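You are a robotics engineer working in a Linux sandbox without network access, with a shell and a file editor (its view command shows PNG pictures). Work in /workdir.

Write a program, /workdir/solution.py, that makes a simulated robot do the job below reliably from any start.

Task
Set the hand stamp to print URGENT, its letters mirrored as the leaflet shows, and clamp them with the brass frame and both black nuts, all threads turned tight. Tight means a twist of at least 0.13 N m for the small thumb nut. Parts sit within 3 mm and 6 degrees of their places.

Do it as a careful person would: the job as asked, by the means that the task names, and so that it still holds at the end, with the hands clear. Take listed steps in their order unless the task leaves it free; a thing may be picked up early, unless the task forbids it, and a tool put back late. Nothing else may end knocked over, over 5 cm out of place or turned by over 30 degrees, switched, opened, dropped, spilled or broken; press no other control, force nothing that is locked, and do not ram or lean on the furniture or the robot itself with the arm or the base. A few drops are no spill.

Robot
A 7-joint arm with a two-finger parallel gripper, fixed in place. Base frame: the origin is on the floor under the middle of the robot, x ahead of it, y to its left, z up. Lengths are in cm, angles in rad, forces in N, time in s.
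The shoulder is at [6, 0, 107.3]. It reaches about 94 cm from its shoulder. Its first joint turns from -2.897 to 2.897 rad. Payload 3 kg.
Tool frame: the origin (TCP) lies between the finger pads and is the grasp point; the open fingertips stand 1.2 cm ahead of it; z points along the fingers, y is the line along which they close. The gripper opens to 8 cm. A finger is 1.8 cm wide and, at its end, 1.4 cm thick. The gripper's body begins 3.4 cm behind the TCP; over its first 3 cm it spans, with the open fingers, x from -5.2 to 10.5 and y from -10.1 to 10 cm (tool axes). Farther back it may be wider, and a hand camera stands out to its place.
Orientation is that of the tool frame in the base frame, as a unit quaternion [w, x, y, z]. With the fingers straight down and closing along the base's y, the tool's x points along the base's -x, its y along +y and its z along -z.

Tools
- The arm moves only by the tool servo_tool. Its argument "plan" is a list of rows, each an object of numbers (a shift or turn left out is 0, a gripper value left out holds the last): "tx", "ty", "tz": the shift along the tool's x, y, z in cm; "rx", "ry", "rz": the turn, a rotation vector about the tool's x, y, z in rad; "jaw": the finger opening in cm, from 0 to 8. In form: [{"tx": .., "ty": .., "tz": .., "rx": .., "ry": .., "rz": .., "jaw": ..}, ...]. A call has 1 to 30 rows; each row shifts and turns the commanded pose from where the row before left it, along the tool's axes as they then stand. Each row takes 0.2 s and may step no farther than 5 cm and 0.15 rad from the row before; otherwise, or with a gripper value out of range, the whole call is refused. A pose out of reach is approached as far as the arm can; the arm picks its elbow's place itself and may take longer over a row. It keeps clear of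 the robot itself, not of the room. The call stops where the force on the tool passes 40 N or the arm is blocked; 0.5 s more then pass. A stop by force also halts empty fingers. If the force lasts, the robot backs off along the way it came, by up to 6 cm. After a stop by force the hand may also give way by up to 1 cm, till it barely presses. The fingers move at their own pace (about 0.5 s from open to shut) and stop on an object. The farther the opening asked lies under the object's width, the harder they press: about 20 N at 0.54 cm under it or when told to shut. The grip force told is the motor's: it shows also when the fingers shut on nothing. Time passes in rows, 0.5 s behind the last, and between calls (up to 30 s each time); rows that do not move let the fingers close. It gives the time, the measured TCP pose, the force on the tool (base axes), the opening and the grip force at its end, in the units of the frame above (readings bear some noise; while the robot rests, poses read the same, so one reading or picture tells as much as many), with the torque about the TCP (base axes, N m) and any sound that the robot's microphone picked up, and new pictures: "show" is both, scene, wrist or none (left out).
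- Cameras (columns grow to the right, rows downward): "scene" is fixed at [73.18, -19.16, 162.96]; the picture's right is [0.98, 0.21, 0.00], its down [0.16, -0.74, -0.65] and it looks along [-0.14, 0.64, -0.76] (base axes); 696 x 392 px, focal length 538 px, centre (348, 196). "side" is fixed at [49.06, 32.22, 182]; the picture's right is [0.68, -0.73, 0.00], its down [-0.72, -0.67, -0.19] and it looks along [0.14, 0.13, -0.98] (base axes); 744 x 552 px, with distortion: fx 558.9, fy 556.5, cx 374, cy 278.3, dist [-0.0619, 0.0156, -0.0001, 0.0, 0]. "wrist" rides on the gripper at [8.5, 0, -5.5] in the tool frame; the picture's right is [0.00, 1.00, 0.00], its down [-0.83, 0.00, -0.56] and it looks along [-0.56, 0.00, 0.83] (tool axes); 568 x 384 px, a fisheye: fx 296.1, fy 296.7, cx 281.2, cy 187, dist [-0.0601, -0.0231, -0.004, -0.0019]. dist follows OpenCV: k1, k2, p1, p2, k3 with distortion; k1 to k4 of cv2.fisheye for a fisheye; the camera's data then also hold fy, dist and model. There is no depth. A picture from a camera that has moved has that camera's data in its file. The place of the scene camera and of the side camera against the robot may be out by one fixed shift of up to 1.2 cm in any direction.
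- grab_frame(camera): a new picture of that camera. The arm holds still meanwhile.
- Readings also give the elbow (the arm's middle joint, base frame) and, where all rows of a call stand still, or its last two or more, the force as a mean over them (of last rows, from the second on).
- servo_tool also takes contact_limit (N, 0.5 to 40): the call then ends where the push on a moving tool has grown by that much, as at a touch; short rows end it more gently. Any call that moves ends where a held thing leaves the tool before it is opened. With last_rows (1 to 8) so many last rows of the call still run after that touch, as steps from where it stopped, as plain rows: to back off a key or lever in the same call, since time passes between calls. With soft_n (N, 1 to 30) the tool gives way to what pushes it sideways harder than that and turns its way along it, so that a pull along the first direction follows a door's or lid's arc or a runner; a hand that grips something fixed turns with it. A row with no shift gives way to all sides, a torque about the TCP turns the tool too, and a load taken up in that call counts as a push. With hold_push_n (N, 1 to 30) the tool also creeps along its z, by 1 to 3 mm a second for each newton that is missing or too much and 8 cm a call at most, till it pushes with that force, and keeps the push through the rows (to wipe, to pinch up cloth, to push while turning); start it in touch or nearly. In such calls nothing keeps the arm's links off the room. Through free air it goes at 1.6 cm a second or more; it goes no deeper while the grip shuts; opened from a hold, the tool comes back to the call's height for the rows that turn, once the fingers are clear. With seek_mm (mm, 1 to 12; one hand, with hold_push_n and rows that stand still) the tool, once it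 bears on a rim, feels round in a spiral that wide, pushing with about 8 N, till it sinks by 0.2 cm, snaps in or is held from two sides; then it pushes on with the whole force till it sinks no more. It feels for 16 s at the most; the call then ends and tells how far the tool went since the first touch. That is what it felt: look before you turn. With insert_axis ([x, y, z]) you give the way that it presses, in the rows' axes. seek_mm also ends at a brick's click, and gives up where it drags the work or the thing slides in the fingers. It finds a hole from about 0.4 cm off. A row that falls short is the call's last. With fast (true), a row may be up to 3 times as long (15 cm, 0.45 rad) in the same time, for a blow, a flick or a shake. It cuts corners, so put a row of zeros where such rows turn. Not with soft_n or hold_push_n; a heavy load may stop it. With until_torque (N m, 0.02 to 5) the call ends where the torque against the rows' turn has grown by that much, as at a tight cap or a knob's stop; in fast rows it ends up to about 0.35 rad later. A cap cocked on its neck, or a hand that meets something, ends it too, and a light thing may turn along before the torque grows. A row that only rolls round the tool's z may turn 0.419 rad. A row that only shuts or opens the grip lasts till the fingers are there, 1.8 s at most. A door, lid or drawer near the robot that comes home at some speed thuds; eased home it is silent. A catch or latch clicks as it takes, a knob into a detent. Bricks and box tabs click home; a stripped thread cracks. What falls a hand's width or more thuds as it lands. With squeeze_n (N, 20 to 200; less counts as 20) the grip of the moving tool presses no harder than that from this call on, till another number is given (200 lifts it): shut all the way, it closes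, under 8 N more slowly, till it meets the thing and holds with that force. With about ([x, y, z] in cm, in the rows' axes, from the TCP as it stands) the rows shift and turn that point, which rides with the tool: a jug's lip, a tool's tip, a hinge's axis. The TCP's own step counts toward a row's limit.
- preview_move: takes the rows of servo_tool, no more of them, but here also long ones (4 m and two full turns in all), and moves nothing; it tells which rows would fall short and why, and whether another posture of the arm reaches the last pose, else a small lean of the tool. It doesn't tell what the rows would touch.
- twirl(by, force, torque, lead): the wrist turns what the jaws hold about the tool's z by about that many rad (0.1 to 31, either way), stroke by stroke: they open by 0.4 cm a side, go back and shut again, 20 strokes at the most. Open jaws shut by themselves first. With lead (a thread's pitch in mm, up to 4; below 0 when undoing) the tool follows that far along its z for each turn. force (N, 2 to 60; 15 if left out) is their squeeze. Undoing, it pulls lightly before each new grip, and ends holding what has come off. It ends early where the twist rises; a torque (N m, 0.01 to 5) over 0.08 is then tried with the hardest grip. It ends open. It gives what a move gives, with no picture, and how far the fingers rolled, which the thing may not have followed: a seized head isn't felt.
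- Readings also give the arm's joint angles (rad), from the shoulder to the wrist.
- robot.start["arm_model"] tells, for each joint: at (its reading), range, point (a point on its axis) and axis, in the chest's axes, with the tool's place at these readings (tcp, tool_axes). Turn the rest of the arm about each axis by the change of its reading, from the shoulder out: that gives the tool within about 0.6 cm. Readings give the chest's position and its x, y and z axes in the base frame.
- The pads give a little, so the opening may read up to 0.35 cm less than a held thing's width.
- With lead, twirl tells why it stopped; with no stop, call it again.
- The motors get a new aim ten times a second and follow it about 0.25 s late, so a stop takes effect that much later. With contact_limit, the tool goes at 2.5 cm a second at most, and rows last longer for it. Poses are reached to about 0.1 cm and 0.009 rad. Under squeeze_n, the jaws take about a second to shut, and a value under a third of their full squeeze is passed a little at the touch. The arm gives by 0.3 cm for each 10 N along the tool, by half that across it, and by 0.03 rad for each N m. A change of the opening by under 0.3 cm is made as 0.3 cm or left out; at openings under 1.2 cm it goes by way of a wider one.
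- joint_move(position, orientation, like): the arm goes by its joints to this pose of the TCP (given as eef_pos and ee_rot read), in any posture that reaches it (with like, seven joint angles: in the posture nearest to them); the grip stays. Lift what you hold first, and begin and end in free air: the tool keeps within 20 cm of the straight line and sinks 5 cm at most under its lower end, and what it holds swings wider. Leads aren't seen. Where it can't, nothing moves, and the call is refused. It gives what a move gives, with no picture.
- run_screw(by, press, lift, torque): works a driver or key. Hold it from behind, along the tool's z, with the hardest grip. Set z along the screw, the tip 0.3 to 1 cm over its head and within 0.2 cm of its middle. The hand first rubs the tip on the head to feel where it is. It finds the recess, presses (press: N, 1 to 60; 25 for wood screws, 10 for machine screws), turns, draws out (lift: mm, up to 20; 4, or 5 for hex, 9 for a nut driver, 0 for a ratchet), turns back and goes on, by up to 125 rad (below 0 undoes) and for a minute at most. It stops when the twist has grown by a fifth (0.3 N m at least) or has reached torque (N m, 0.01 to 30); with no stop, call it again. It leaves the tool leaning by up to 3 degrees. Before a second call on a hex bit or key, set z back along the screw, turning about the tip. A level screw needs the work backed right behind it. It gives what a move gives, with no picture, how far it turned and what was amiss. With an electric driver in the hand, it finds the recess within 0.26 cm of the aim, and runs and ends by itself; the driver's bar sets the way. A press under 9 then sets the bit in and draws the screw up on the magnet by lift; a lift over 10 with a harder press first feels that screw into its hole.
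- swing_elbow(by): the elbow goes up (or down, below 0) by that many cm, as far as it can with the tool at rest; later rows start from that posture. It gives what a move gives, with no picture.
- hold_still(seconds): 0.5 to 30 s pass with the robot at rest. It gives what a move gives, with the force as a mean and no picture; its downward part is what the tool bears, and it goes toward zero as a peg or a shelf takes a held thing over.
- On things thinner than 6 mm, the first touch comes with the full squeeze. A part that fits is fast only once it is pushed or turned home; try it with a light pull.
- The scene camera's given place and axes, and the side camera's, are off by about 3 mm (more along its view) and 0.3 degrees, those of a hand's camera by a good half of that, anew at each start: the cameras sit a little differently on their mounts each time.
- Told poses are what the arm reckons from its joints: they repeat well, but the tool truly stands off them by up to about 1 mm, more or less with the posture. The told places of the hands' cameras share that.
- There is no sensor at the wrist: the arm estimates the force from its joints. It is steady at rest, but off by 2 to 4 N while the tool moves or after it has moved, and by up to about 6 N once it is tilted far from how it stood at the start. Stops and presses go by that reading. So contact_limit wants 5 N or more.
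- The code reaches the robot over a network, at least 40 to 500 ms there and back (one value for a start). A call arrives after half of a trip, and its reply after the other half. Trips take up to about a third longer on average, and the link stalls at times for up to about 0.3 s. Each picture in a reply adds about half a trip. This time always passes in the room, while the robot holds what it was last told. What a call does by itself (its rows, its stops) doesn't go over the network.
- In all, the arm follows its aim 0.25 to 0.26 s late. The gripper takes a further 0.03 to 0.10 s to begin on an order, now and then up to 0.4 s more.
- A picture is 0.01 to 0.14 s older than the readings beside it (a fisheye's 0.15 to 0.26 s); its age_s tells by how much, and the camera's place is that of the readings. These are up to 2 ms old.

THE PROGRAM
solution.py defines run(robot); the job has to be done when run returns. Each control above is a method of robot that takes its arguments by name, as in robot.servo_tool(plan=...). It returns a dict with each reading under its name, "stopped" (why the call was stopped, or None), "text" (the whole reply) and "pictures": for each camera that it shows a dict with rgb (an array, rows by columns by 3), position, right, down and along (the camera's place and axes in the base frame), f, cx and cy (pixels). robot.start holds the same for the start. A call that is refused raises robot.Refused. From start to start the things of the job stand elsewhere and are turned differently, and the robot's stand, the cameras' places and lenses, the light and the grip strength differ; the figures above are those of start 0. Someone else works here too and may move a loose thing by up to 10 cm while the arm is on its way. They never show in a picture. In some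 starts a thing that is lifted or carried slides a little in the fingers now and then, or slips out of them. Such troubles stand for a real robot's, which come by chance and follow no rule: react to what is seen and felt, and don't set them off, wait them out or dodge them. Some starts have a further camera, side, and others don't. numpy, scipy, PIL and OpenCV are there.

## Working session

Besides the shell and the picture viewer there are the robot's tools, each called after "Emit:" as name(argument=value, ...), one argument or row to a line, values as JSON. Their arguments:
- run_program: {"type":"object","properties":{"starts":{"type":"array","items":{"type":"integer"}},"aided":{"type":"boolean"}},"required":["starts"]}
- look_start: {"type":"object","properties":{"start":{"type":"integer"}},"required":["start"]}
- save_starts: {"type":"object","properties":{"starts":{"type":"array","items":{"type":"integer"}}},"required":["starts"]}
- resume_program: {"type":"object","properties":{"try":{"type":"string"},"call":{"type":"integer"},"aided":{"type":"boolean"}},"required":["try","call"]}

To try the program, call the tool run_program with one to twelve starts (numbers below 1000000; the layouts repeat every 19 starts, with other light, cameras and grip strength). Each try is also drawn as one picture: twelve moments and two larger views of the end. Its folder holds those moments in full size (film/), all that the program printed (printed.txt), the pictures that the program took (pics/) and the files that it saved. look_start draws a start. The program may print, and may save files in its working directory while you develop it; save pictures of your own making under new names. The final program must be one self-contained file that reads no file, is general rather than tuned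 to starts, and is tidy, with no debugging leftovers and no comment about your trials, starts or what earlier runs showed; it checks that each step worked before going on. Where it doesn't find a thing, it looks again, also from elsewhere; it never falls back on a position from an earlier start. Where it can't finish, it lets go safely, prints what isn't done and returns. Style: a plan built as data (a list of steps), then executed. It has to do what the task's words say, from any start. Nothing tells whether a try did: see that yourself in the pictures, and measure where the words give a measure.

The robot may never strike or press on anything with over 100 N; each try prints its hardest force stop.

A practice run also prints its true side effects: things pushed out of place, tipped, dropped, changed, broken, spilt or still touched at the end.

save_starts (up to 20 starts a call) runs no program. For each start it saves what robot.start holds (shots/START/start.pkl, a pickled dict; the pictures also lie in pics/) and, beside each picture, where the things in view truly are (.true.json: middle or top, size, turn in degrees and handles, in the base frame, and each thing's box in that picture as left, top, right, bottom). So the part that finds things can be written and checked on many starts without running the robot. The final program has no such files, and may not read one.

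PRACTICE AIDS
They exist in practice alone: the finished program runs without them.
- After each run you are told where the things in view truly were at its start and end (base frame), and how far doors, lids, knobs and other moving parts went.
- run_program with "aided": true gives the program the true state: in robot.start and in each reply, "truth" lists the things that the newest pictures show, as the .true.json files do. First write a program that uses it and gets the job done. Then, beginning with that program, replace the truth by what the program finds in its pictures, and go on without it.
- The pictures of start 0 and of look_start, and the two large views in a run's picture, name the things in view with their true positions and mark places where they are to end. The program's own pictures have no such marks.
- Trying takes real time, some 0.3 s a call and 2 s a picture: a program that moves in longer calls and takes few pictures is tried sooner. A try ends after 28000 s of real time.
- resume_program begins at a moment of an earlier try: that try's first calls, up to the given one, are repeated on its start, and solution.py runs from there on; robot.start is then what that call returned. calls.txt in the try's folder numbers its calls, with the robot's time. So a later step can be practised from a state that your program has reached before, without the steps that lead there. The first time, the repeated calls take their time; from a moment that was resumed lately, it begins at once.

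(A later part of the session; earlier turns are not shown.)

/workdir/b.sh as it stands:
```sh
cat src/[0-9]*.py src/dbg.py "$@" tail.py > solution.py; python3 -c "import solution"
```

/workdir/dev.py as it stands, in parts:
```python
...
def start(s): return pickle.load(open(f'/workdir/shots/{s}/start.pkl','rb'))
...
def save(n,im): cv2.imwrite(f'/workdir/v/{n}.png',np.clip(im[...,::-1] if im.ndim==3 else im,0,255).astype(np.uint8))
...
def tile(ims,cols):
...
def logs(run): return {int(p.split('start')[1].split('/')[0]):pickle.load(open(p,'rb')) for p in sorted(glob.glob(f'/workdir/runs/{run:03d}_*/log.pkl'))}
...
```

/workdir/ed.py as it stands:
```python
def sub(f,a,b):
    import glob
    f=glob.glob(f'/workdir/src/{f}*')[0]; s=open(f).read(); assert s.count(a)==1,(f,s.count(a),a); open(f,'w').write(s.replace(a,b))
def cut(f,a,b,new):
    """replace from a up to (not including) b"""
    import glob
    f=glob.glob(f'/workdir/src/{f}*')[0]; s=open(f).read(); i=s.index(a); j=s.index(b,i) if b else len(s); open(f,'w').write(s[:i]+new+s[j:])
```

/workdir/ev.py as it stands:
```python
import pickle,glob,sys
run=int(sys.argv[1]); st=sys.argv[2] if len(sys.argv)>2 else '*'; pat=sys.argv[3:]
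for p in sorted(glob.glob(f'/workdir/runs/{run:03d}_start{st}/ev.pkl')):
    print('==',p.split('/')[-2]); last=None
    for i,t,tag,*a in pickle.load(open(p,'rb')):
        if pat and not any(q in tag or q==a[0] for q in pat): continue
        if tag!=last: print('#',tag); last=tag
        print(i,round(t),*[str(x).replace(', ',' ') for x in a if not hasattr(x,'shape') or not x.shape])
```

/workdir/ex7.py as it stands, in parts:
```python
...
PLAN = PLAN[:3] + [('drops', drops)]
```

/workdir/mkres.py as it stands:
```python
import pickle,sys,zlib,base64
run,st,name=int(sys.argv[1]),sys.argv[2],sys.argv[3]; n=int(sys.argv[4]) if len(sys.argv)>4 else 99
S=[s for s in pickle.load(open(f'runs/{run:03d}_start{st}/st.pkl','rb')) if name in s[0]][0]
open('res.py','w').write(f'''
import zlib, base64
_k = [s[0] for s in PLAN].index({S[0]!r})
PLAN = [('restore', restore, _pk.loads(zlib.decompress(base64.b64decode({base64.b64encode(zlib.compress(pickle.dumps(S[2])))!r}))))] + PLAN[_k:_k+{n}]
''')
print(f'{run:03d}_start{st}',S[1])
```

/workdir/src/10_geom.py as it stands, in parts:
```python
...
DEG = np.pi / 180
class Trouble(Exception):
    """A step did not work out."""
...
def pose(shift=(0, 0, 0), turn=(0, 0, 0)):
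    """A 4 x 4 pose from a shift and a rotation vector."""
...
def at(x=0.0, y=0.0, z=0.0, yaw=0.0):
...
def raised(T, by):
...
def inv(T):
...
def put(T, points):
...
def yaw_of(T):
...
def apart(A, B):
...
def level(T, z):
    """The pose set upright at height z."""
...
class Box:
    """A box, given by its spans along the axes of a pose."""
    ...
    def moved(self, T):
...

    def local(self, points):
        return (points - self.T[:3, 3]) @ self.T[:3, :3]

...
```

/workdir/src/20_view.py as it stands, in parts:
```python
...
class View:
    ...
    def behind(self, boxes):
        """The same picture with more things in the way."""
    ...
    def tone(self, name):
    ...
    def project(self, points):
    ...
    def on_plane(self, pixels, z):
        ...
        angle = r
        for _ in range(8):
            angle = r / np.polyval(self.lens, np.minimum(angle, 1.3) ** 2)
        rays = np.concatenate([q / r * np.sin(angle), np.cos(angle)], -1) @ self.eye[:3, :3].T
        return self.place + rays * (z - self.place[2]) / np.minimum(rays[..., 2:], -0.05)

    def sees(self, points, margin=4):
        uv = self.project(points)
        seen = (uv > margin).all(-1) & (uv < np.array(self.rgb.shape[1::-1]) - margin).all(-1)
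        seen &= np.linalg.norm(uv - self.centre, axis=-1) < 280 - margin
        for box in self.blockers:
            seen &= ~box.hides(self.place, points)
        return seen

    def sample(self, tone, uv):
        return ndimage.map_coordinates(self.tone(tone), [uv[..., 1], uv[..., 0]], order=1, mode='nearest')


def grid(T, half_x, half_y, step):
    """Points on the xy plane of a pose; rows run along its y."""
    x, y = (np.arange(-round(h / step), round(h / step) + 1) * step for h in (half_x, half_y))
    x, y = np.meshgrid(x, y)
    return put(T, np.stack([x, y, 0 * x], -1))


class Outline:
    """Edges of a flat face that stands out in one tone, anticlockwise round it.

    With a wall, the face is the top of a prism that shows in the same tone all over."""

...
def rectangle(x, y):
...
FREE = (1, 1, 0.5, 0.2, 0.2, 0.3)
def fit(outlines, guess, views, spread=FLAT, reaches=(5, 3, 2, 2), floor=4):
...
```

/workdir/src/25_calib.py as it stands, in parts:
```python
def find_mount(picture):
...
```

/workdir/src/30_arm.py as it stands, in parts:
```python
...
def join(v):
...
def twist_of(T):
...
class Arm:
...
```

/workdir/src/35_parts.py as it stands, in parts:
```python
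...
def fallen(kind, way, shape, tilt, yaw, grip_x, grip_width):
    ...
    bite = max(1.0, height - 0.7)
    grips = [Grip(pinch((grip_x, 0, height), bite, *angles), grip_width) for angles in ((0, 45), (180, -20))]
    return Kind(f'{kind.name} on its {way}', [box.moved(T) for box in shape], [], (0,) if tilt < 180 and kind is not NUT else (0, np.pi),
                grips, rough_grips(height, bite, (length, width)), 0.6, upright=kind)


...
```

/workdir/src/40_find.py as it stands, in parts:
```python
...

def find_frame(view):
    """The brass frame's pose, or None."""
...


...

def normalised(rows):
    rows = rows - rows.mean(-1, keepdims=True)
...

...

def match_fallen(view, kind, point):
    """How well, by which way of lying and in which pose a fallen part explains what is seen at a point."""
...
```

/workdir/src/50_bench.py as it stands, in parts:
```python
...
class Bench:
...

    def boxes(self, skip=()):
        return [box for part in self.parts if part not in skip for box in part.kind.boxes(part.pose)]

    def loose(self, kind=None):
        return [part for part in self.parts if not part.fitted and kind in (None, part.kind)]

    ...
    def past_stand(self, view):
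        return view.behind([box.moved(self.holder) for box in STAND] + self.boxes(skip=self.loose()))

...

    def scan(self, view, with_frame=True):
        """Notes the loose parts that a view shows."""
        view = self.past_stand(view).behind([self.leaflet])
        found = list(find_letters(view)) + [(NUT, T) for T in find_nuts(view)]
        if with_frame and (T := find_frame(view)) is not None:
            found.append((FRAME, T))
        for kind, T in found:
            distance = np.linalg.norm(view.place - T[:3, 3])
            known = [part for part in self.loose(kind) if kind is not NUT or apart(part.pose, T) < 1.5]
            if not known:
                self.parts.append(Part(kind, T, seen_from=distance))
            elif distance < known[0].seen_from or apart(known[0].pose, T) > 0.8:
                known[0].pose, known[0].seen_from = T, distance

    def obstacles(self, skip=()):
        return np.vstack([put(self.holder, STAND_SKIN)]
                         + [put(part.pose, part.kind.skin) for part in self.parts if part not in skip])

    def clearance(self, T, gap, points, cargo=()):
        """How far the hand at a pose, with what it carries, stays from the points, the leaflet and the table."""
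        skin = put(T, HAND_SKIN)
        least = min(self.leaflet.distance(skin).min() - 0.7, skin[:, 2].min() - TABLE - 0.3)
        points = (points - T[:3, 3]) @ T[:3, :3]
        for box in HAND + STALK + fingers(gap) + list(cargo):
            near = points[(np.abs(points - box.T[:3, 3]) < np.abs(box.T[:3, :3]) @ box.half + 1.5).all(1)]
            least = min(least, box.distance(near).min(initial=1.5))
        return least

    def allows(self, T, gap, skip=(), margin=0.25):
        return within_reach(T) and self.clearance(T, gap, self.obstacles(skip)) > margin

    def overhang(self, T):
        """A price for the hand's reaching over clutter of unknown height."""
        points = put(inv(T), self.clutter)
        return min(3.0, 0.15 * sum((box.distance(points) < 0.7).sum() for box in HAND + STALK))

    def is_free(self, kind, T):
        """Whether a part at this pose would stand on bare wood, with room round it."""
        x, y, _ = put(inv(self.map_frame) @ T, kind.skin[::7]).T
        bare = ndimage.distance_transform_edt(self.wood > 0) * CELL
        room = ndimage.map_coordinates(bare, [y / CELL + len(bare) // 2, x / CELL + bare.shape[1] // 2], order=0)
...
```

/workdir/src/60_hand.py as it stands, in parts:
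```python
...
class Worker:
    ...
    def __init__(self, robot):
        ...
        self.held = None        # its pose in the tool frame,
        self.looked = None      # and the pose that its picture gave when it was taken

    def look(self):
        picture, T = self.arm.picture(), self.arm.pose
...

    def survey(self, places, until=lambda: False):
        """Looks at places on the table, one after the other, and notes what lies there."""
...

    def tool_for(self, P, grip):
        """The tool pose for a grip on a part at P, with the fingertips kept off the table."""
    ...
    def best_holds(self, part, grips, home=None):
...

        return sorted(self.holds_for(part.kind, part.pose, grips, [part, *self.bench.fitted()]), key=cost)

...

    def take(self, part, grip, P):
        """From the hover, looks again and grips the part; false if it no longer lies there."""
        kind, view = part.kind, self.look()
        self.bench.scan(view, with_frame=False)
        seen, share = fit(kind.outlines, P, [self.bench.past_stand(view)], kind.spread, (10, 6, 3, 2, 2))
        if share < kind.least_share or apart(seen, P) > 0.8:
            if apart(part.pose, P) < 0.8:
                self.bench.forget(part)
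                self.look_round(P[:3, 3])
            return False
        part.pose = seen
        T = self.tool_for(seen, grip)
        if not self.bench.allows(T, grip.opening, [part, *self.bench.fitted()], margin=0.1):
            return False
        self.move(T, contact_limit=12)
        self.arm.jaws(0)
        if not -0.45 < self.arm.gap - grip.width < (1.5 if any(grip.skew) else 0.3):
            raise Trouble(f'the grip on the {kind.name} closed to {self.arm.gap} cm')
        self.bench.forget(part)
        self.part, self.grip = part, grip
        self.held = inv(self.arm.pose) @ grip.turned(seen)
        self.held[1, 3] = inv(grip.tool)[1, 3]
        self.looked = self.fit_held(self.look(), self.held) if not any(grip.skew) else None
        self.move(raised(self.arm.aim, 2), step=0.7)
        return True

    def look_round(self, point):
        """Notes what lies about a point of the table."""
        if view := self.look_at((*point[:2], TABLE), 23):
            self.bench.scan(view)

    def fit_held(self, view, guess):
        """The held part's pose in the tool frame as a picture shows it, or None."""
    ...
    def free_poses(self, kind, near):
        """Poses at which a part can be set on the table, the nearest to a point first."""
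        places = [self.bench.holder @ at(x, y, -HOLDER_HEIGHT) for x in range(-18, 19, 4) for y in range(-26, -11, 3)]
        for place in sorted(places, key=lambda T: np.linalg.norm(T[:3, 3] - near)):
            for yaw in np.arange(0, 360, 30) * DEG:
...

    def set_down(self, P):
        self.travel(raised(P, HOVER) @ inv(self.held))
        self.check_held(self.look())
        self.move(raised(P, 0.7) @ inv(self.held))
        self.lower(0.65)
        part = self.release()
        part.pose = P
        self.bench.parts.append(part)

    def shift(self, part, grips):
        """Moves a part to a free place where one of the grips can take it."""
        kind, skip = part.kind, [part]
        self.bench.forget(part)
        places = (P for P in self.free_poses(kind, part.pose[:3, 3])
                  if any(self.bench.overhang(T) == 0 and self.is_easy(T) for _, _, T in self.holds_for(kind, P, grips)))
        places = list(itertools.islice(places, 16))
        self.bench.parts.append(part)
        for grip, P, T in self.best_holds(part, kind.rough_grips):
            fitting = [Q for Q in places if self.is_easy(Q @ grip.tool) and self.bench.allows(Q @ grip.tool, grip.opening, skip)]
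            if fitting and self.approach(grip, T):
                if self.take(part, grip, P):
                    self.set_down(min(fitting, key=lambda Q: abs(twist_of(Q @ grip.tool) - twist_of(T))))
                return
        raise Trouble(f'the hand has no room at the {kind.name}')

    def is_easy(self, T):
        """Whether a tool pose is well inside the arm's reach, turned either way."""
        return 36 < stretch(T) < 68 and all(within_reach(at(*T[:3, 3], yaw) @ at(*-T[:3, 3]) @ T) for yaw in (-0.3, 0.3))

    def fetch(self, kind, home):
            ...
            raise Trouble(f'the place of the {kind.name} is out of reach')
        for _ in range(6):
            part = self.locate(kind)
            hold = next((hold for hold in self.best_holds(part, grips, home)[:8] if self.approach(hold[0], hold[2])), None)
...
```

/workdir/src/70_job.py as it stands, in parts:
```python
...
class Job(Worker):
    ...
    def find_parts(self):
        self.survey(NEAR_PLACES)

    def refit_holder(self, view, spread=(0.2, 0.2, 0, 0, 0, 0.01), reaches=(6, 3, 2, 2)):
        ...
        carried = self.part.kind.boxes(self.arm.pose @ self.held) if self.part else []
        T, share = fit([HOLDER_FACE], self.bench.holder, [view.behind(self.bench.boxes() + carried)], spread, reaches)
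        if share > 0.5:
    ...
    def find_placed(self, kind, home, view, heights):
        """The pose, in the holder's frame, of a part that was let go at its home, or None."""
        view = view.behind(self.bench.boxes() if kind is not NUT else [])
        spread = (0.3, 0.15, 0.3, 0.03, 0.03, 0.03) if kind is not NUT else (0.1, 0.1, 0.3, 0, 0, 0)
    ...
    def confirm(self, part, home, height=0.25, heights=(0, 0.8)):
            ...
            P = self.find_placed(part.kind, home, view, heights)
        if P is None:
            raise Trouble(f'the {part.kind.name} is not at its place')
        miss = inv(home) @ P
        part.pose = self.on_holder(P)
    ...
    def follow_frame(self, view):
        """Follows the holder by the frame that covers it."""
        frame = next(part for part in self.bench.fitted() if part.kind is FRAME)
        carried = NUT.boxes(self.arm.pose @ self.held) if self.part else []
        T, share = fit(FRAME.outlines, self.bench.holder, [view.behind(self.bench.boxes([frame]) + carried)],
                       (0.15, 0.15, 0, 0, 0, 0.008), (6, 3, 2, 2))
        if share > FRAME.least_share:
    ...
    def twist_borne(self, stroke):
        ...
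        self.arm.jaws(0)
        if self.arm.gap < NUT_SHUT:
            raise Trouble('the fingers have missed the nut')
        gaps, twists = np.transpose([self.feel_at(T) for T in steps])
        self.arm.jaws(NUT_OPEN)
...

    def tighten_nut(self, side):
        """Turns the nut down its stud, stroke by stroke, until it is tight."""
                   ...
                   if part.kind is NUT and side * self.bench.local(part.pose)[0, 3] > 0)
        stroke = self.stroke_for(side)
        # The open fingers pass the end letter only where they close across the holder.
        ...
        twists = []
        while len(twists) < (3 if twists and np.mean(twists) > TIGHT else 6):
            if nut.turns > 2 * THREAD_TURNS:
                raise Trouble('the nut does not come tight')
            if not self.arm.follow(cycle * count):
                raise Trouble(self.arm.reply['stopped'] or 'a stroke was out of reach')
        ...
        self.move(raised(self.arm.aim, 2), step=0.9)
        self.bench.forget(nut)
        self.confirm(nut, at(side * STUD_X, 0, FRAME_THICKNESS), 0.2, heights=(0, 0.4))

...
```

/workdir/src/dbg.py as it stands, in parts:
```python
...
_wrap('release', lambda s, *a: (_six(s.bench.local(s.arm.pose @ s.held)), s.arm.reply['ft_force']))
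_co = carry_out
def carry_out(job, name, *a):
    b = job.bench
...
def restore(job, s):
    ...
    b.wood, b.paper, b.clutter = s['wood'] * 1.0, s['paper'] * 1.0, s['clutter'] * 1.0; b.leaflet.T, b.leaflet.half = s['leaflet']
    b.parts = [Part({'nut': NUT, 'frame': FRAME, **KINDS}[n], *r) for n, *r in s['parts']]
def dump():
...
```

```bash
cd /workdir && python3 - <<'E'
from ed import *
sub('35',"for angles in ((0, 45), (180, -20))]","for angles in ((0, 45), (180, -25))]")
sub('35',"""    return Kind(f'{kind.name} on its {way}', [box.moved(T) for box in shape], [], (0,) if tilt < 180 and kind is not NUT else (0, np.pi),
                grips, rough_grips(height, bite, (length, width)), 0.6, upright=kind)""",
"""    turns = (0, np.pi) if way in ('face', 'rim') else (0,)
    return Kind(f'{kind.name} on its {way}', [box.moved(T) for box in shape], [], turns, grips,
                rough_grips(height, bite, (length, width)), 0.45, upright=kind)""")
cut('40','def match_fallen',None,'''def match_fallen(view, kinds, point, yaws=STENCIL_YAWS):
    """How well, by which way of lying and in which pose a fallen part explains what is seen over a point."""
    points = grid(at(*point[:2], point[2] + 1.1), 3.2, 3.2, 0.1)
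    image = cv2.GaussianBlur(likeness(view, kinds[0].upright, points), (0, 0), 0.8)
    matches = []
    for kind, yaw in itertools.product(kinds, yaws):
        stencil = cv2.GaussianBlur(silhouette(kind, at(*point, yaw), view.place, points[9:-9, 9:-9]), (0, 0), 0.8)
        _, score, _, (col, row) = cv2.minMaxLoc(cv2.matchTemplate(image, stencil, cv2.TM_CCOEFF_NORMED))
        matches.append((score, kind, at((col - 9) * 0.1, (row - 9) * 0.1) @ at(*point, yaw)))
    return max(matches, key=lambda match: match[0])


def find_again(view, kind, P):
    """The pose of a part that is expected at P, or None."""
    if kind.upright:
        share, _, T = match_fallen(view, [kind], P[:3, 3], [yaw_of(P)])
    else:
        T, share = fit(kind.outlines, P, [view], kind.spread, (10, 6, 3, 2, 2))
    return T if share > kind.least_share and apart(T, P) < 0.8 else None


''')
cut('40','def find_frame(view):','def normalised','''def find_frame(view, floor=TABLE):
    """The brass frame's pose, if it lies at a height or a little above."""
    for T in find_bars(view, 'brass', 1, floor + 1.5, 30, True, 2):
        T, share = fit(FRAME.outlines, T @ at(z=-0.4), [view], (1, 1, 1, 0.03, 0.05, 0.1), (10, 6, 3, 2))
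        ends = put(T, [(x, y, 0.4) for x, y in rectangle(9.3, 1.8)])
        if share > 0.5 and view.sees(ends).sum() >= 3 and -0.6 < T[2, 3] - floor < 3:
            yield FRAME, T
            return


def find_nuts(view, floor=TABLE, spread=NUT.spread):
    """The poses of the nuts that lie flat at a height."""
    wood, grey = view.tone('wood'), view.tone('grey')
    dark = wood < np.median(wood) - 28 if floor == TABLE else (grey < 0.7 * np.median(grey)) & (wood < 12)
    for point in spots(view, dark, floor + NUT_HEIGHT, (0.8, 1.7), 34):
        T, share = fit(NUT.outlines, at(*point[:2], floor), [view], spread)
        if share > NUT.least_share:
            yield NUT, T


''')
sub('50',"if not part.fitted and kind in (None, part.kind)]","if not part.fitted and kind in (part.kind, part.kind.upright)]")
sub('50',"    def loose(self, kind=None):","    def loose(self, kind):")
sub('50',"    def boxes(self, skip=()):\n        return [box for part in self.parts if part not in skip for box in part.kind.boxes(part.pose)]",
 "    def on_table(self, x, y):\n        return self.holder @ at(x, y, -HOLDER_HEIGHT)\n\n    def boxes(self, parts):\n        return [box for part in parts for box in part.kind.boxes(part.pose)]")
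sub('50',"self.boxes(skip=self.loose()))","self.boxes(self.fitted()))")
cut('50',"    def scan(self","    def obstacles",'''    def scan(self, view, with_frame=True):
        """Notes the loose parts that a view shows on the table."""
        view = self.past_stand(view).behind([self.leaflet])
        for kind, T in [*find_letters(view), *find_nuts(view), *(find_frame(view) if with_frame else ())]:
            distance = np.linalg.norm(view.place - T[:3, 3])
            known = [part for part in self.loose(kind) if kind is not NUT or apart(part.pose, T) < 1.5]
            if not known:
                self.parts.append(Part(kind, T, seen_from=distance))
            elif distance < known[0].seen_from or apart(known[0].pose, T) > 0.8:
                known[0].kind, known[0].pose, known[0].seen_from = kind, T, distance

    def scan_holder(self, view, kind):
        """Notes a part of a kind that lies astray on the holder."""
        for floor in self.holder[2, 3] + np.array([0, 1.4]):
            found = (find_frame(view, floor) if kind is FRAME else
                     find_nuts(view, floor, (1, 1, 1, 0, 0, 0)) if kind is NUT else find_letters(view, floor, FREE))
            for other, T in found:
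                over_holder = (np.abs(self.local(T)[:3, 3]) < (10, 2.6, 2.5)).all()
                if other is kind and over_holder and all(apart(T, part.pose) > 1 for part in self.parts if part.kind is kind):
                    self.parts.append(Part(kind, T))
                    return

    def past_all(self, view, skip=()):
        """A view without the places that the known things cover."""
        boxes = self.boxes(part for part in self.parts if part not in skip and part.kind is not FRAME_REST)
        return self.past_stand(view).behind([self.leaflet] + [box.grown(0.15) for box in boxes])

    def strangers(self, view, kind):
        """Points of the table where something lies that has a part's colour and is none of the known parts."""
        points = self.cells + (0, 0, 1.1)
        near = np.linalg.norm(points - view.place, axis=-1) < 1.7 * (view.place[2] - TABLE)
        near &= ndimage.binary_closing(self.wood > 0, np.ones((10, 10)))
        like = np.zeros(near.shape)
        like[near] = likeness(self.past_all(view), kind, points[near])
        blobs = sorted(patches(ndimage.uniform_filter(like, 3) > 0.6, 3), key=len, reverse=True)
        return [self.cells[blob[:, 1], blob[:, 0]].mean(0) for blob in blobs if len(blob) < 90]

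    def scan_fallen(self, view, kind, point):
        """Notes a part of a kind that has fallen over at a point."""
        score, lying, T = match_fallen(self.past_all(view), fallen_kinds(kind), point)
        if score > (0.85 if kind is NUT else 0.68):
            self.parts.append(Part(lying, T, seen_from=np.inf))

''')
sub('10',"    def local(self, points):","    def grown(self, by):\n        return Box(*np.outer(self.half + by, (-1, 1)), self.T)\n\n    def local(self, points):")
sub('60',"        self.looked = None      # and the pose that its picture gave when it was taken\n",
 "        self.looked = None      # and the pose that its picture gave when it was taken\n        self.lost_at = None     # where a part last left the hand\n")
cut('60',"    def survey(","    def tool_for",'''    def survey(self, point, distance=21):
        """Looks at a point and notes what lies on the table about it; returns the view, or None."""
        if view := self.look_at(point, distance):
            self.bench.chart(view)
            self.bench.scan(view)
        return view

    def search(self, kind, point):
        """Looks about a point for a part, be it upright, fallen over or astray on the holder."""
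        bench, view = self.bench, self.survey(point)
        if view and not bench.loose(kind):
            bench.scan_holder(view, kind)
        for spot in bench.strangers(view, kind)[:3] if view and kind is not FRAME else ():
            if not bench.loose(kind) and (close := self.look_at(spot, 15)):
                bench.scan(close, with_frame=False)
                if not bench.loose(kind):
                    bench.scan_fallen(close, kind, spot)

    def locate(self, kind):
        """A loose part of a kind, looked for all over the bench if none is known."""
        bench = self.bench
        places = [bench.on_table(*place)[:3, 3] for place in NEAR_PLACES] + [bench.holder[:3, 3]]
        places += [bench.on_table(*place)[:3, 3] for place in FAR_PLACES]
        if self.lost_at is not None:
            places = [self.lost_at] + sorted(places, key=lambda point: np.linalg.norm((point - self.lost_at)[:2]))
        for point in places:
            if not bench.loose(kind):
                self.search(kind, point)
        if not bench.loose(kind):
            raise Trouble(f'the {kind.name} is not to be seen')
        return min(bench.loose(kind), key=lambda part: apart(part.pose, self.arm.pose))

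    def lose(self):
        """Notes that the part which was below the hand has to be looked for."""
        x, y, _ = self.bench.local(self.arm.pose)[:3, 3]
        self.lost_at = np.r_[self.arm.pose[:2, 3], TABLE + HOLDER_HEIGHT * (abs(x) < 11 and abs(y) < 3.5)]
        self.part = None

''')
sub('60',"grips, [part, *self.bench.fitted()]), key=cost)","grips, [part]), key=cost)")
cut('60',"    def take(","    def fit_held",'''    def take(self, part, grip, P):
        """From the hover, looks again and grips the part; false if it no longer lies there."""
        kind, view = part.kind, self.look()
        self.bench.scan(view, with_frame=False)
        seen = find_again(self.bench.past_all(view, [part]) if kind.upright else self.bench.past_stand(view), kind, P)
        if seen is None or part.kind is not kind:
            if apart(part.pose, P) < 0.8 and part.kind is kind:
                self.bench.forget(part)
                self.lose()
            return False
        part.pose = seen
        T = self.tool_for(seen, grip)
        if not self.bench.allows(T, grip.opening, [part], margin=0.1):
            return False
        self.move(T, contact_limit=12)
        self.arm.jaws(0)
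        if not -0.5 < self.arm.gap - grip.width < (1.5 if any(grip.skew) or kind.upright else 0.3):
            raise Trouble(f'the grip on the {kind.name} closed to {self.arm.gap} cm')
        self.bench.forget(part)
        if kind is FRAME and abs(seen[2, 3] - TABLE - 1.4) < 0.4:
            self.bench.parts.append(Part(FRAME_REST, seen))
        self.part, self.grip = part, grip
        self.held = inv(self.arm.pose) @ grip.turned(seen)
        self.held[1, 3] = inv(grip.tool)[1, 3]
        self.looked = self.fit_held(self.look(), self.held) if not any(grip.skew) else None
        self.move(raised(self.arm.aim, 2), step=0.7)
        return True

''')
sub('60',"self.bench.holder @ at(x, y, -HOLDER_HEIGHT) for x in range(-18, 19, 4) for y in range(-26, -11, 3)]\n        for place in sorted(places, key=lambda T: np.linalg.norm(T[:3, 3] - near)):",
 "self.bench.on_table(x, y) for x in range(-18, 19, 3) for y in range(-25, -10, 2)]\n        middle = self.bench.on_table(0, -16)\n        for place in sorted(places, key=lambda T: np.linalg.norm(T[:3, 3] - near) + 0.5 * apart(T, middle)):")
cut('60',"    def set_down(","    def shift(",'''    def set_down(self, P):
        """Sets the held part on the table at a pose; returns the part."""
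        self.travel(raised(P, HOVER) @ inv(self.held))
        self.check_held(self.look())
        self.move(raised(P, 0.7) @ inv(self.held))
        self.lower(0.65)
        part = self.release()
        part.pose = P
        self.bench.parts.append(part)
        return part

    def put_away(self, tipped=0.0):
        """Sets the held part down at the nearest free place, tipped back by an angle; returns the part."""
        kind, turn = self.part.kind, pose(turn=(0, -tipped, 0))
        turn = raised(turn, -put(turn, kind.skin)[:, 2].min())
        places = (P @ turn for P in self.free_poses(kind, self.arm.pose[:3, 3]))
        places = (P for P in places if self.is_easy(P @ inv(self.held))
                  and self.bench.allows(P @ inv(self.held), self.grip.opening) and not self.bench.overhang(P @ inv(self.held)))
        for P in sorted(itertools.islice(places, 12), key=lambda P: abs(twist_of(P @ inv(self.held)) - twist_of(self.arm.aim))):
            if self.way_to(raised(P, HOVER) @ inv(self.held), then=[P @ inv(self.held)]):
                return self.set_down(P)
        raise Trouble(f'there is no free place for the {kind.name}')

    def stand_up(self):
        """Tips the fallen part in the hand so far that it drops onto its foot when it is let go."""
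        self.bench.forget(self.put_away(70 * DEG))
        self.lose()

''')
cut('60',"        for _ in range(6):\n            part = self.locate",None,'''        for _ in range(8):
            part = self.locate(kind)
            wanted = part.kind.grips if part.kind.upright else grips
            holds = self.best_holds(part, wanted, None if part.kind.upright else home)
            hold = next((hold for hold in holds[:8] if self.approach(hold[0], hold[2])), None)
            if hold is None:
                self.shift(part, wanted)
            elif self.take(part, *hold[:2]):
                if not part.kind.upright:
                    return
                self.stand_up()
        raise Trouble(f'the {kind.name} could not be taken')

    def let_go(self):
        """After trouble: empties the hand without dropping anything and lifts it clear."""
        if self.part:
            self.arm.jaws(0)
        if self.part and self.arm.gap > 1:
            self.arm.move(raised(self.arm.aim, 2), step=0.7)
            self.put_away()
        elif self.part:
            self.lose()
            self.survey(self.lost_at)
        else:
            if self.arm.reply['grasp_force'] > 5:
                self.arm.jaws(self.arm.gap + 0.6)
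            self.arm.move(raised(self.arm.aim, np.clip(TABLE + 18 - self.arm.aim[2, 3], 0, HOVER)), step=0.9)
''')
sub('70',"        self.survey(NEAR_PLACES)\n","        for place in NEAR_PLACES:\n            self.survey(self.bench.on_table(*place)[:3, 3])\n")
sub('70',"view.behind(self.bench.boxes() + carried)]","view.behind(self.bench.boxes(self.bench.parts) + carried)]")
sub('70',"view.behind(self.bench.boxes() if kind is not NUT else [])","view.behind(self.bench.boxes(self.bench.parts) if kind is not NUT else [])")
sub('70',"        T, share = fit(FRAME.outlines, self.bench.holder, [view.behind(self.bench.boxes([frame]) + carried)],\n                       (0.15, 0.15, 0, 0, 0, 0.008), (6, 3, 2, 2))",
 "        view = view.behind(self.bench.boxes(part for part in self.bench.parts if part.kind is not FRAME) + carried)\n        T, share = fit(FRAME.outlines, self.bench.holder, [view], (0.15, 0.15, 0, 0, 0, 0.008), (6, 3, 2, 2))")
sub('70',"        frame = next(part for part in self.bench.fitted() if part.kind is FRAME)\n","")
sub('70',"        if P is None:\n            raise Trouble(f'the {part.kind.name} is not at its place')","        if P is None:\n            self.lost_at = self.on_holder(home)[:3, 3]\n            raise Trouble(f'the {part.kind.name} is not at its place')")
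cut('70',"    def tighten_nut","        stroke = self.stroke_for(side)",'''    def nut_on(self, side):
        nuts = [part for part in self.bench.fitted() if part.kind is NUT]
        return next((nut for nut in nuts if side * self.bench.local(nut.pose)[0, 3] > 0), None)

    def tighten_nut(self, side):
        """Turns the nut down its stud, stroke by stroke, until it is tight."""
        if not self.nut_on(side):
            self.set_nut(side)
        nut = self.nut_on(side)
''')
sub('70',"""        if self.arm.gap < NUT_SHUT:
            raise Trouble('the fingers have missed the nut')
""","")
sub('70',"""            if nut.turns > 2 * THREAD_TURNS:
                raise Trouble('the nut does not come tight')
""","""            if nut.turns > THREAD_TURNS + 3 and not twists:
                nut.fitted, nut.turns = False, 0.0
                raise Trouble('the nut has not caught its thread')
""")
sub('70',"        while len(twists) < (3 if twists and np.mean(twists) > TIGHT else 6):","        while len(twists) < (3 if twists and np.mean(twists) > TIGHT else 6) and nut.turns < 3 * THREAD_TURNS:")
cut('70',"        self.bench.forget(nut)\n        self.confirm(nut",None,'''        seat = at(side * STUD_X, 0, FRAME_THICKNESS)
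        P = self.find_placed(NUT, seat, self.look(), (0, 0.4))
        if P is not None and P[2, 3] > FRAME_THICKNESS + 0.3:
            nut.turns = THREAD_TURNS - 3
            raise Trouble('the nut stands too high')
        nut.pose = self.on_holder(seat)

    def inspect(self):
        """Checks from above that every part is still at its place."""
        view = self.look_at(self.bench.holder[:3, 3], 17)
        if view is None:
            raise Trouble('the stamp cannot be looked at')
        self.follow_frame(view)
        homes = [(KINDS[letter], home_of(letter)) for letter in WORD] + [(FRAME, np.eye(4))]
        homes += [(NUT, at(side * STUD_X, 0, FRAME_THICKNESS)) for side in (-1, 1)]
        for kind, home in homes:
            T, share = fit(kind.outlines, self.on_holder(home), [view], kind.spread)
            if share < 0.7 * kind.least_share or apart(level(self.bench.local(T), 0), level(home, 0)) > 0.3:
                raise Trouble(f'the {kind.name} is not seen at its place')

    def withdraw(self):
        """Leaves the hand open and well above the bench."""
        if self.part:
            self.arm.move(raised(self.arm.aim, TABLE - self.arm.aim[2, 3]), step=0.3, contact_limit=8)
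            self.release()
        self.arm.move(raised(self.arm.aim, max(0, TABLE + 20 - self.arm.aim[2, 3])))
''')
cut('90',"def carry_out",None,'''def attempt(job, name, action, *arguments):
    """Runs an action once; tells whether it went well."""
    try:
        action(job, *arguments)
        return True
    except (Trouble, job.robot.Refused) as trouble:
        print(f'{name}: {trouble}')
        return False


def carry_out(job, name, action, *arguments):
    for _ in range(ATTEMPTS):
        if attempt(job, name, action, *arguments):
            return True
        if not any(attempt(job, 'let go', Job.let_go) for _ in range(3)):
            break
    return False


def run(robot):
    job = Job(robot)
    left = list(itertools.dropwhile(lambda step: carry_out(job, *step), PLAN))
    attempt(job, 'withdraw', Job.withdraw)
    print('Not done: ' + ', '.join(step[0] for step in left) if left else 'The stamp is set to URGENT and clamped.')
''')
sub('dbg',"b.parts = [Part({'nut': NUT, 'frame': FRAME, **KINDS}[n], *r) for n, *r in s['parts']]","K = [NUT, FRAME, FRAME_REST, *KINDS.values()]; K += [f for k in K if k is not FRAME_REST for f in fallen_kinds(k)]\n    b.parts = [Part({k.name: k for k in K}[n], *r) for n, *r in s['parts']]")
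sub('dbg',"_co = carry_out","""_wrap('search', lambda s, k, p: (k.name, put(inv(s.bench.holder), p).round(1).tolist()))
_mf = match_fallen
def match_fallen(*a):
    r = _mf(*a); _ev('match', round(r[0], 2), r[1].name, _six(r[2])); return r
_at = attempt
def attempt(job, name, action, *a):
    def act(job, *a):
        try: action(job, *a)
        except (Trouble, job.robot.Refused) as t: _ev('TROUBLE', str(t)[:80]); raise
    return _at(job, name, act, *a)
_co = carry_out""")
E
sh b.sh; tail -2 runs/028_start22/calls.txt runs/028_start27/calls.txt runs/028_start31/calls.txt 2>/dev/null || for s in 22 27 31; do tail -n 1 runs/028_start$s/calls.txt; done
```

```text
145 240.7 s servo_tool
127 191.9 s servo_tool
127 183.2 s servo_tool
```

```bash
cd /workdir && cat > mkfresh.py <<'E'
from dev import *
run,s=int(sys.argv[1]),int(sys.argv[2]); L=logs(run)[s]; p=L[0][1]['pictures']; m=find_mount(p['wrist'])
open('res.py','w').write(f'''
def _cal(job):
    job.mount = np.array({m.tolist()}); job.robot.start['pictures']['scene'] = dict(position={list(map(float,p['scene']['position']))}, along={list(map(float,p['scene']['along']))})
PLAN[0] = ('cal', _cal)
''')
E
python3 mkfresh.py 28 22; sh b.sh res.py
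```

```text
(no output)
```

Emit:
resume_program(
  try="028_start22",
  call=145,
  aided=true,
)

```text
start 22: the program ran to its end; ended at 795 s after 325 calls; force stops 0; side effects: none; picture: runs/029_start22/film.png
truly, at the start (base frame, cm): letter u block middle [41.9, 26.9, 75.2], turned -97.0 degrees; letter r block middle [48.6, 46.9, 75.2], turned -99.0 degrees; letter g block middle [80.9, 29.7, 75.2], turned 158.0 degrees; letter e block middle [54.9, 33.2, 75.2], turned 152.0 degrees; letter n block middle [51.1, 52.4, 75.2], turned 58.0 degrees; letter t block middle [31.9, 36.2, 75.2], turned 139.0 degrees; brass frame middle [64.2, 19.1, 75.6], turned -74.0 degrees; small thumb nut middle [45.9, 34.1, 74.5], turned 104.0 degrees; small thumb nut middle [56.6, 13.8, 74.5], turned 113.0 degrees; red tape gun middle [33.6, 59.6, 76.9], turned 55.0 degrees; letter f block middle [40.9, 34.8, 75.2], turned -39.0 degrees; white carton right bottom flap middle [10.6, 68.6, 74.4], turned to -0.0 degrees (shut 90.0, open 0.0); white carton back bottom flap middle [7.9, 70.8, 75.1], turned to 0.0 degrees (shut 90.0, open 0.0)
truly, at the end (base frame, cm): letter u block middle [68.9, 36.5, 82.6], turned -44.0 degrees; letter r block middle [67.7, 37.7, 82.6], turned -44.0 degrees; letter g block middle [66.4, 39.0, 82.6], turned -45.0 degrees; letter e block middle [65.2, 40.2, 82.6], turned -45.0 degrees; letter n block middle [63.9, 41.5, 82.6], turned 135.0 degrees; letter t block middle [62.6, 42.8, 82.6], turned -45.0 degrees; brass frame middle [65.9, 39.6, 82.4], turned -45.0 degrees; small thumb nut middle [47.5, 48.1, 75.0], turned 27.0 degrees; small thumb nut middle [71.4, 34.0, 83.1], turned -7.0 degrees; stamp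 holder middle [65.8, 39.6, 79.5], turned -45.0 degrees; frame rest middle [64.1, 19.1, 74.7], turned -74.0 degrees; sender label middle [88.7, 16.9, 80.5], turned 45.0 degrees; letter c block middle [50.3, 36.0, 75.2], turned -49.0 degrees; stamp leaflet middle [80.0, 62.7, 87.3], turned -42.0 degrees; green seal middle [92.4, 12.5, 80.6], turned -45.0 degrees; sticker feeder middle [94.7, 14.8, 77.2], turned -45.0 degrees
truly, parts that move: white carton right bottom flap turns from 90 (shut) to 0 (open) degrees: -0 at the start, -0 to -0 on the way, -0 at the end; white carton back bottom flap turns from 90 (shut) to 0 (open) degrees: 0 at the start, 0 to 0 on the way, 0 at the end; white carton right wall turns from 90 (shut) to 0 (open) degrees: 2 at the start, 2 to 2 on the way, 2 at the end; white carton right top flap turns from 90 (shut) to 0 (open) degrees: -0 at the start, -0 to -0 on the way, -0 at the end; kraft envelope blank left flap turns from 180 (shut) to 0 (open) degrees: 21.1 at the start, 21.1 to 21.1 on the way, 21.1 at the end; kraft envelope blank bottom flap turns from 180 (shut) to 0 (open) degrees: 29.5 at the start, 29.5 to 29.5 on the way, 29.5 at the end
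set on the right nut: the nut has not dropped into place
set on the right nut: the hand has no room at the nut
set on the right nut: the hand has no room at the nut
set on the right nut: the hand has no room at the nut
set on the right nut: the hand has no room at the nut
Not done: set on the right nut, tighten the right nut, set on the left nut, tighten the left nut, inspect the stamp
t 794.4 calls 272 cpu 28
```

```bash
cd /workdir && python3 ev.py 29 22 "letter R" "letter T" "nut" | grep -v -E "refit_holder" | cut -c1-150 | head -120
```

```text
== 029_start22
# set the letter R
29 302 search R [-15.0 -6.0 -8.2]
33 309 match 0.31 R on its side [28.33 34.23 74.0 0.0 0.0 48.0]
35 313 match 0.31 R on its side [46.78 24.09 74.0 -0.0 -0.0 -150.0]
37 316 match 0.3 R on its side [34.47 28.64 74.0 0.0 0.0 48.0]
37 316 search R [-14.0 -21.0 -8.2]
41 324 match 0.92 R on its face [54.87 22.56 74.0 0.0 0.0 126.0]
42 327 take R on its face grip x0.6 yaw180 lean-25 skew0 [4.35 -19.72 -8.2 0.0 0.0 171.06]
43 328 match 0.39 R on its face [55.77 23.46 74.0 0.0 0.0 126.0]
43 328 search R [3.8 -19.6 -8.2]
47 337 match 0.24 R on its side [65.31 0.57 74.0 0.0 0.0 174.0]
49 342 match 0.28 R on its side [74.1 9.26 74.0 0.0 0.0 174.0]
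51 347 match 0.93 R on its side [61.48 13.49 74.0 -0.0 -0.0 -108.0]
51 347 shift R on its side
52 351 take R on its side grip x0.0 yaw90 lean-0 skew[0.0 0.0 15.0] [15.44 -21.44 -8.2 0.0 0.0 -62.94]
53 352 match 0.85 R on its side [61.48 13.49 74.0 -0.0 -0.0 -108.0]
56 358 set_down [12.0 -23.0 -8.2 0.0 0.0 -60.0]
58 362 fit_held [0.0 0.0 0.0 -0.0 0.0 -0.0] 0.0
60 365 release [11.96 -22.91 -8.22 -0.12 0.03 -59.9] [0.3 -0.7 2.7]
63 373 take R on its side grip x0.9 yaw-180 lean-25 skew0 [12.0 -23.0 -8.2 0.0 0.0 -60.0]
64 374 match 0.71 R on its side [58.35 14.63 74.0 -0.0 -0.0 -105.06]
67 380 fit_held [0.0 0.0 0.0 0.0 -0.0 -0.0] 0.0
68 382 set_down [12.0 -23.0 -7.07 -18.3 -68.31 -26.14]
70 388 fit_held [-0.0 -0.0 0.0 -0.0 -0.0 0.0] 0.0
72 391 stop stopped in row 7: the force on the tool changed by as much as was aske [57.52 16.51 76.82] [-0.6 -0.5 1.5] 0.14
72 391 release [11.94 -22.94 -6.89 -18.11 -67.8 -26.07] [-0.6 -0.5 1.5]
74 394 search R [10.5 -22.1 -8.2]
78 402 match 0.38 R on its side [36.2 25.41 74.0 0.0 0.0 42.0]
80 406 match 0.95 R on its face [54.8 22.6 74.0 0.0 0.0 126.0]
81 410 take R on its face grip x0.6 yaw180 lean-25 skew0 [4.28 -19.74 -8.2 0.0 0.0 -8.94]
82 411 match 0.87 R on its face [54.7 22.7 74.0 0.0 0.0 -54.0]
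85 416 fit_held [0.0 0.0 0.0 0.0 -0.0 0.0] 0.0
86 418 set_down [3.0 -21.0 -7.42 0.0 -70.0 0.0]
88 424 fit_held [0.0 0.0 0.0 -0.0 -0.0 -0.0] 0.0
90 427 release [3.06 -21.02 -7.43 -0.02 -69.93 -0.2] [0.3 0.0 0.0]
92 430 search R [1.3 -21.0 -8.2]
96 438 match 0.36 R on its side [30.84 30.48 74.0 0.0 0.0 48.0]
98 442 match 0.93 R on its back [52.2 23.56 74.0 0.0 0.0 -42.0]
98 442 shift R on its back
99 446 take R on its back grip x0.0 yaw180 lean-0 skew0 [1.77 -20.9 -8.2 0.0 0.0 3.06]
100 447 match 0.93 R on its back [52.2 23.56 74.0 0.0 0.0 -42.0]
103 452 fit_held [0.0 -0.0 0.0 -0.0 0.0 0.0] 0.0
104 454 set_down [3.0 -19.0 -8.2 0.0 0.0 0.0]
106 457 fit_held [0.0 0.0 0.0 0.0 0.0 0.0] 0.0
108 460 release [3.13 -18.99 -8.22 0.19 -0.17 0.08] [0.8 -2.2 2.3]
112 472 take R on its back grip x0.7 yaw0 lean45 skew0 [3.0 -19.0 -8.2 0.0 0.0 0.0]
113 473 match 0.93 R on its back [54.52 23.92 74.0 0.0 0.0 -45.06]
116 478 fit_held [0.0 -0.0 0.0 0.0 0.0 0.0] 0.0
117 480 set_down [3.0 -17.0 -6.96 0.0 -70.0 0.0]
119 485 fit_held [0.0 0.0 -0.0 -0.0 -0.0 -0.0] 0.0
121 489 release [3.02 -17.0 -7.02 -0.14 -69.96 -0.12] [0.8 -1.1 2.3]
123 492 search R [1.2 -17.0 -8.2]
126 501 take R grip x-0.1 yaw-180 lean-0 skew0 [1.15 -17.02 -8.2 0.0 0.0 -90.0]
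127 502 find_again [-0.08 -0.06 0.0 0.0 0.0 0.32] 0.99
130 507 fit_held [0.0 0.0 -0.01 -0.02 0.64 0.01] 0.89
134 518 fit_held [0.0 0.01 -0.01 -0.03 -0.38 0.02] 0.91
141 529 release [2.38 0.02 -0.81 -0.46 -0.27 0.28] [-1.6 -1.5 2.2]
144 534 find_placed [0.03 0.04 -0.01 0.03 0.03 0.13] 0.99
144 534 find_placed [-0.06 -0.07 0.03 0.71 -0.11 0.16] 0.14
# set the letter T
213 680 take T grip x-0.1 yaw0 lean-0 skew0 [10.75 -22.29 -8.2 0.0 0.0 149.07]
214 681 find_again [0.02 -0.04 0.0 0.0 0.0 -0.52] 1.0
217 686 fit_held [-0.0 0.0 0.06 -0.01 0.22 0.02] 0.86
221 698 fit_held [-0.0 0.0 -0.0 -0.02 0.22 0.01] 1.0
228 709 release [-4.5 -0.03 -0.8 -0.41 0.34 0.17] [0.0 -2.2 3.2]
231 713 find_placed [-0.02 -0.02 -0.04 0.12 0.18 0.09] 0.98
231 713 find_placed [0.17 -0.08 0.06 0.16 0.28 0.21] 0.45
# set on the right nut
250 757 take nut grip x-0.0 yaw0 lean-0 skew0 [-2.24 -23.43 -8.2 0.0 0.0 0.05]
251 758 find_again [-0.02 -0.04 0.0 0.0 0.0 0.0] 0.89
254 762 fit_held [0.0 -0.01 -0.02 0.0 1.83 -0.0] 0.67
257 770 fit_held [0.0 0.0 0.02 -0.0 -0.46 -0.0] 0.62
257 770 follow_frame [0.11 0.07 0.0 0.0 0.0 0.04] 0.78
262 778 release [7.9 -0.0 0.73 -0.08 0.01 -0.02] [0.0 -1.5 3.9]
265 782 find_placed [-0.02 -0.03 -0.55 0.0 0.0 0.0] 0.46
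265 782 TROUBLE the nut has not dropped into place
266 784 shift nut
266 784 TROUBLE the hand has no room at the nut
267 787 shift nut
267 787 TROUBLE the hand has no room at the nut
268 789 shift nut
268 789 TROUBLE the hand has no room at the nut
269 791 shift nut
269 791 TROUBLE the hand has no room at the nut
```

```bash
cd /workdir && cat > t.py <<'E'
from dev import *
L=logs(29)[22]; L0=logs(28)[22]; m=find_mount(L0[0][1]['pictures']['wrist'])
ims=[]
def crop(r,c,h=45):
    v=view(r,m); u=v.project(np.array(c)); return cv2.resize(cv2.getRectSubPix(np.float32(v.rgb),(2*h,2*h),tuple(map(float,u))),(360,360),interpolation=cv2.INTER_CUBIC)
for LL,idx in ((L,(251,254,257,265)),(L0,[i for i,(t,r) in enumerate(L0) if r.get('pictures') and 70<i<78]+[i for i,(t,r) in enumerate(L0) if r.get('pictures') and 83<i<90])):
  for i in idx:
    r=LL[i][1]; th=min([t for t in r['truth'] if 'nut' in t['name']],key=lambda t:np.linalg.norm(np.array(t['centre'])-r['eef_pos'])); print(i,th['centre'],th['tilt'])
    ims.append(255*(crop(r,th['centre']).clip(0,255)/255)**0.55)
save('a',tile(ims[:8],4)); save('b',np.hstack([L[i][1]['pictures']['wrist']['rgb'] for i in (43,82)]))
E
python3 t.py
```

```text
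251 [47.5, 24.6, 74.5] 180
254 [47.5, 24.6, 74.5] 180
257 [71.4, 33.9, 85.4] 180
265 [71.4, 34.0, 83.1] 180
71 [56.6, 13.8, 74.5] 0
73 [56.6, 13.8, 74.5] 0
76 [56.6, 13.8, 74.5] 0
85 [45.9, 34.1, 74.5] 0
88 [45.9, 34.1, 74.5] 0
```

View /workdir/v/a.png

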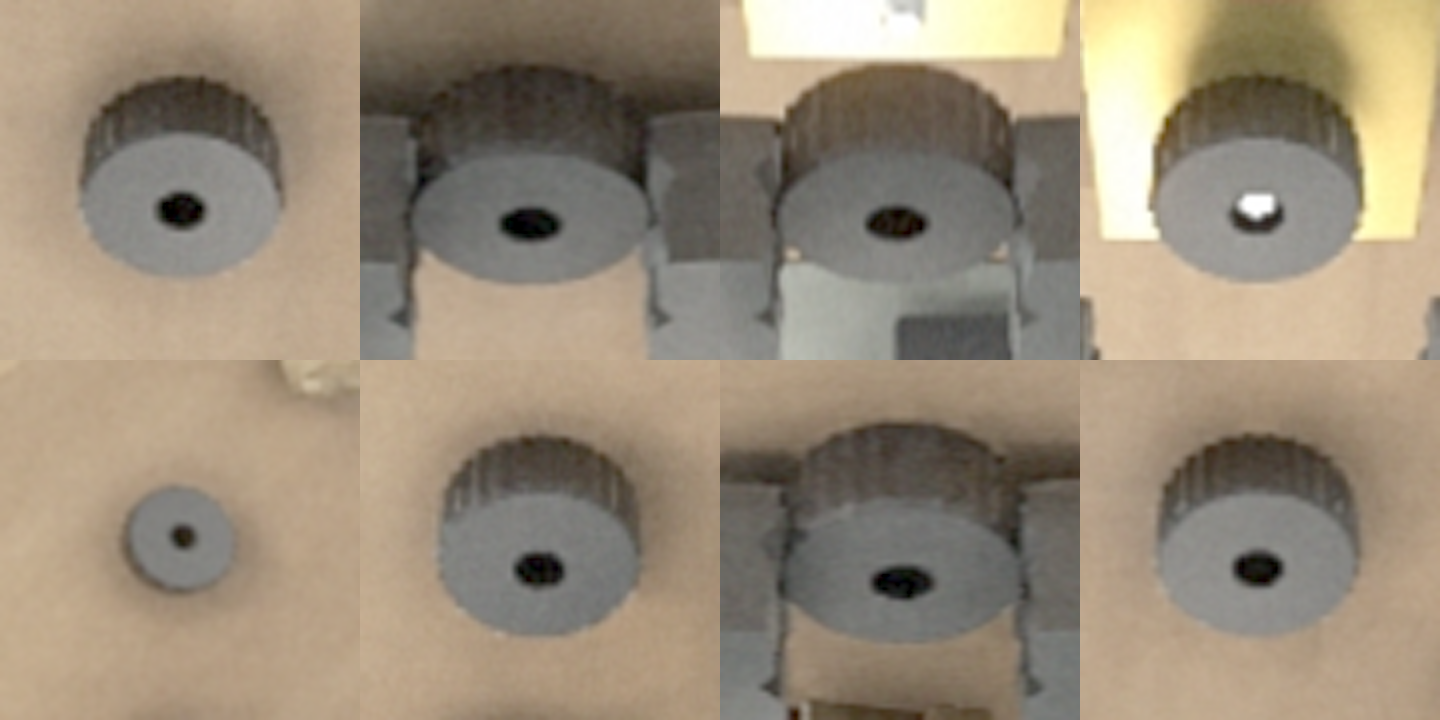

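View /workdir/v/b.png

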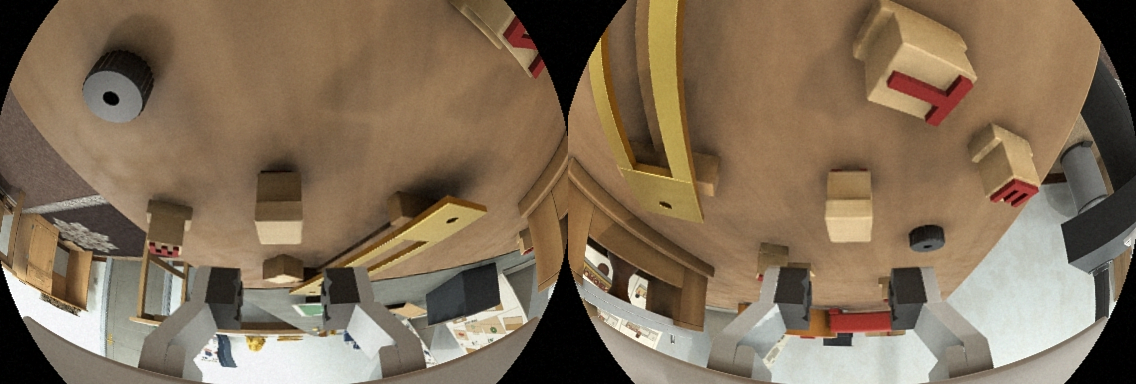

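```bash
cd /workdir && tail -n 8 runs/029_start22/calls.txt; python3 mkres.py 29 22 "set on the right nut" 0; cat > ex5.py <<'E'
def measure(job):
    a = job.arm; a.aim = a.pose
    job.bench.parts.append(Part(NUT, job.on_holder(at(STUD_X, 0, 0.4)), True, turns=6))
    def yaw():
        a.follow([a.aim], show='scene'); return [(t['centre'], t['yaw'], t['tilt']) for t in a.reply['truth'] if 'nut' in t['name'] and t['centre'][2] > 80]
    try: job.tighten_nut(1)
    except Trouble as t: print(t)
    print(yaw())
PLAN += [('measure', measure)]
E
sh b.sh res.py ex5.py
```

```text
463 781.6 s servo_tool
464 782.5 s servo_tool
465 784.4 s servo_tool
466 786.9 s servo_tool
467 789.0 s servo_tool
468 791.1 s servo_tool
469 793.2 s servo_tool
470 794.4 s servo_tool
029_start22 301
```

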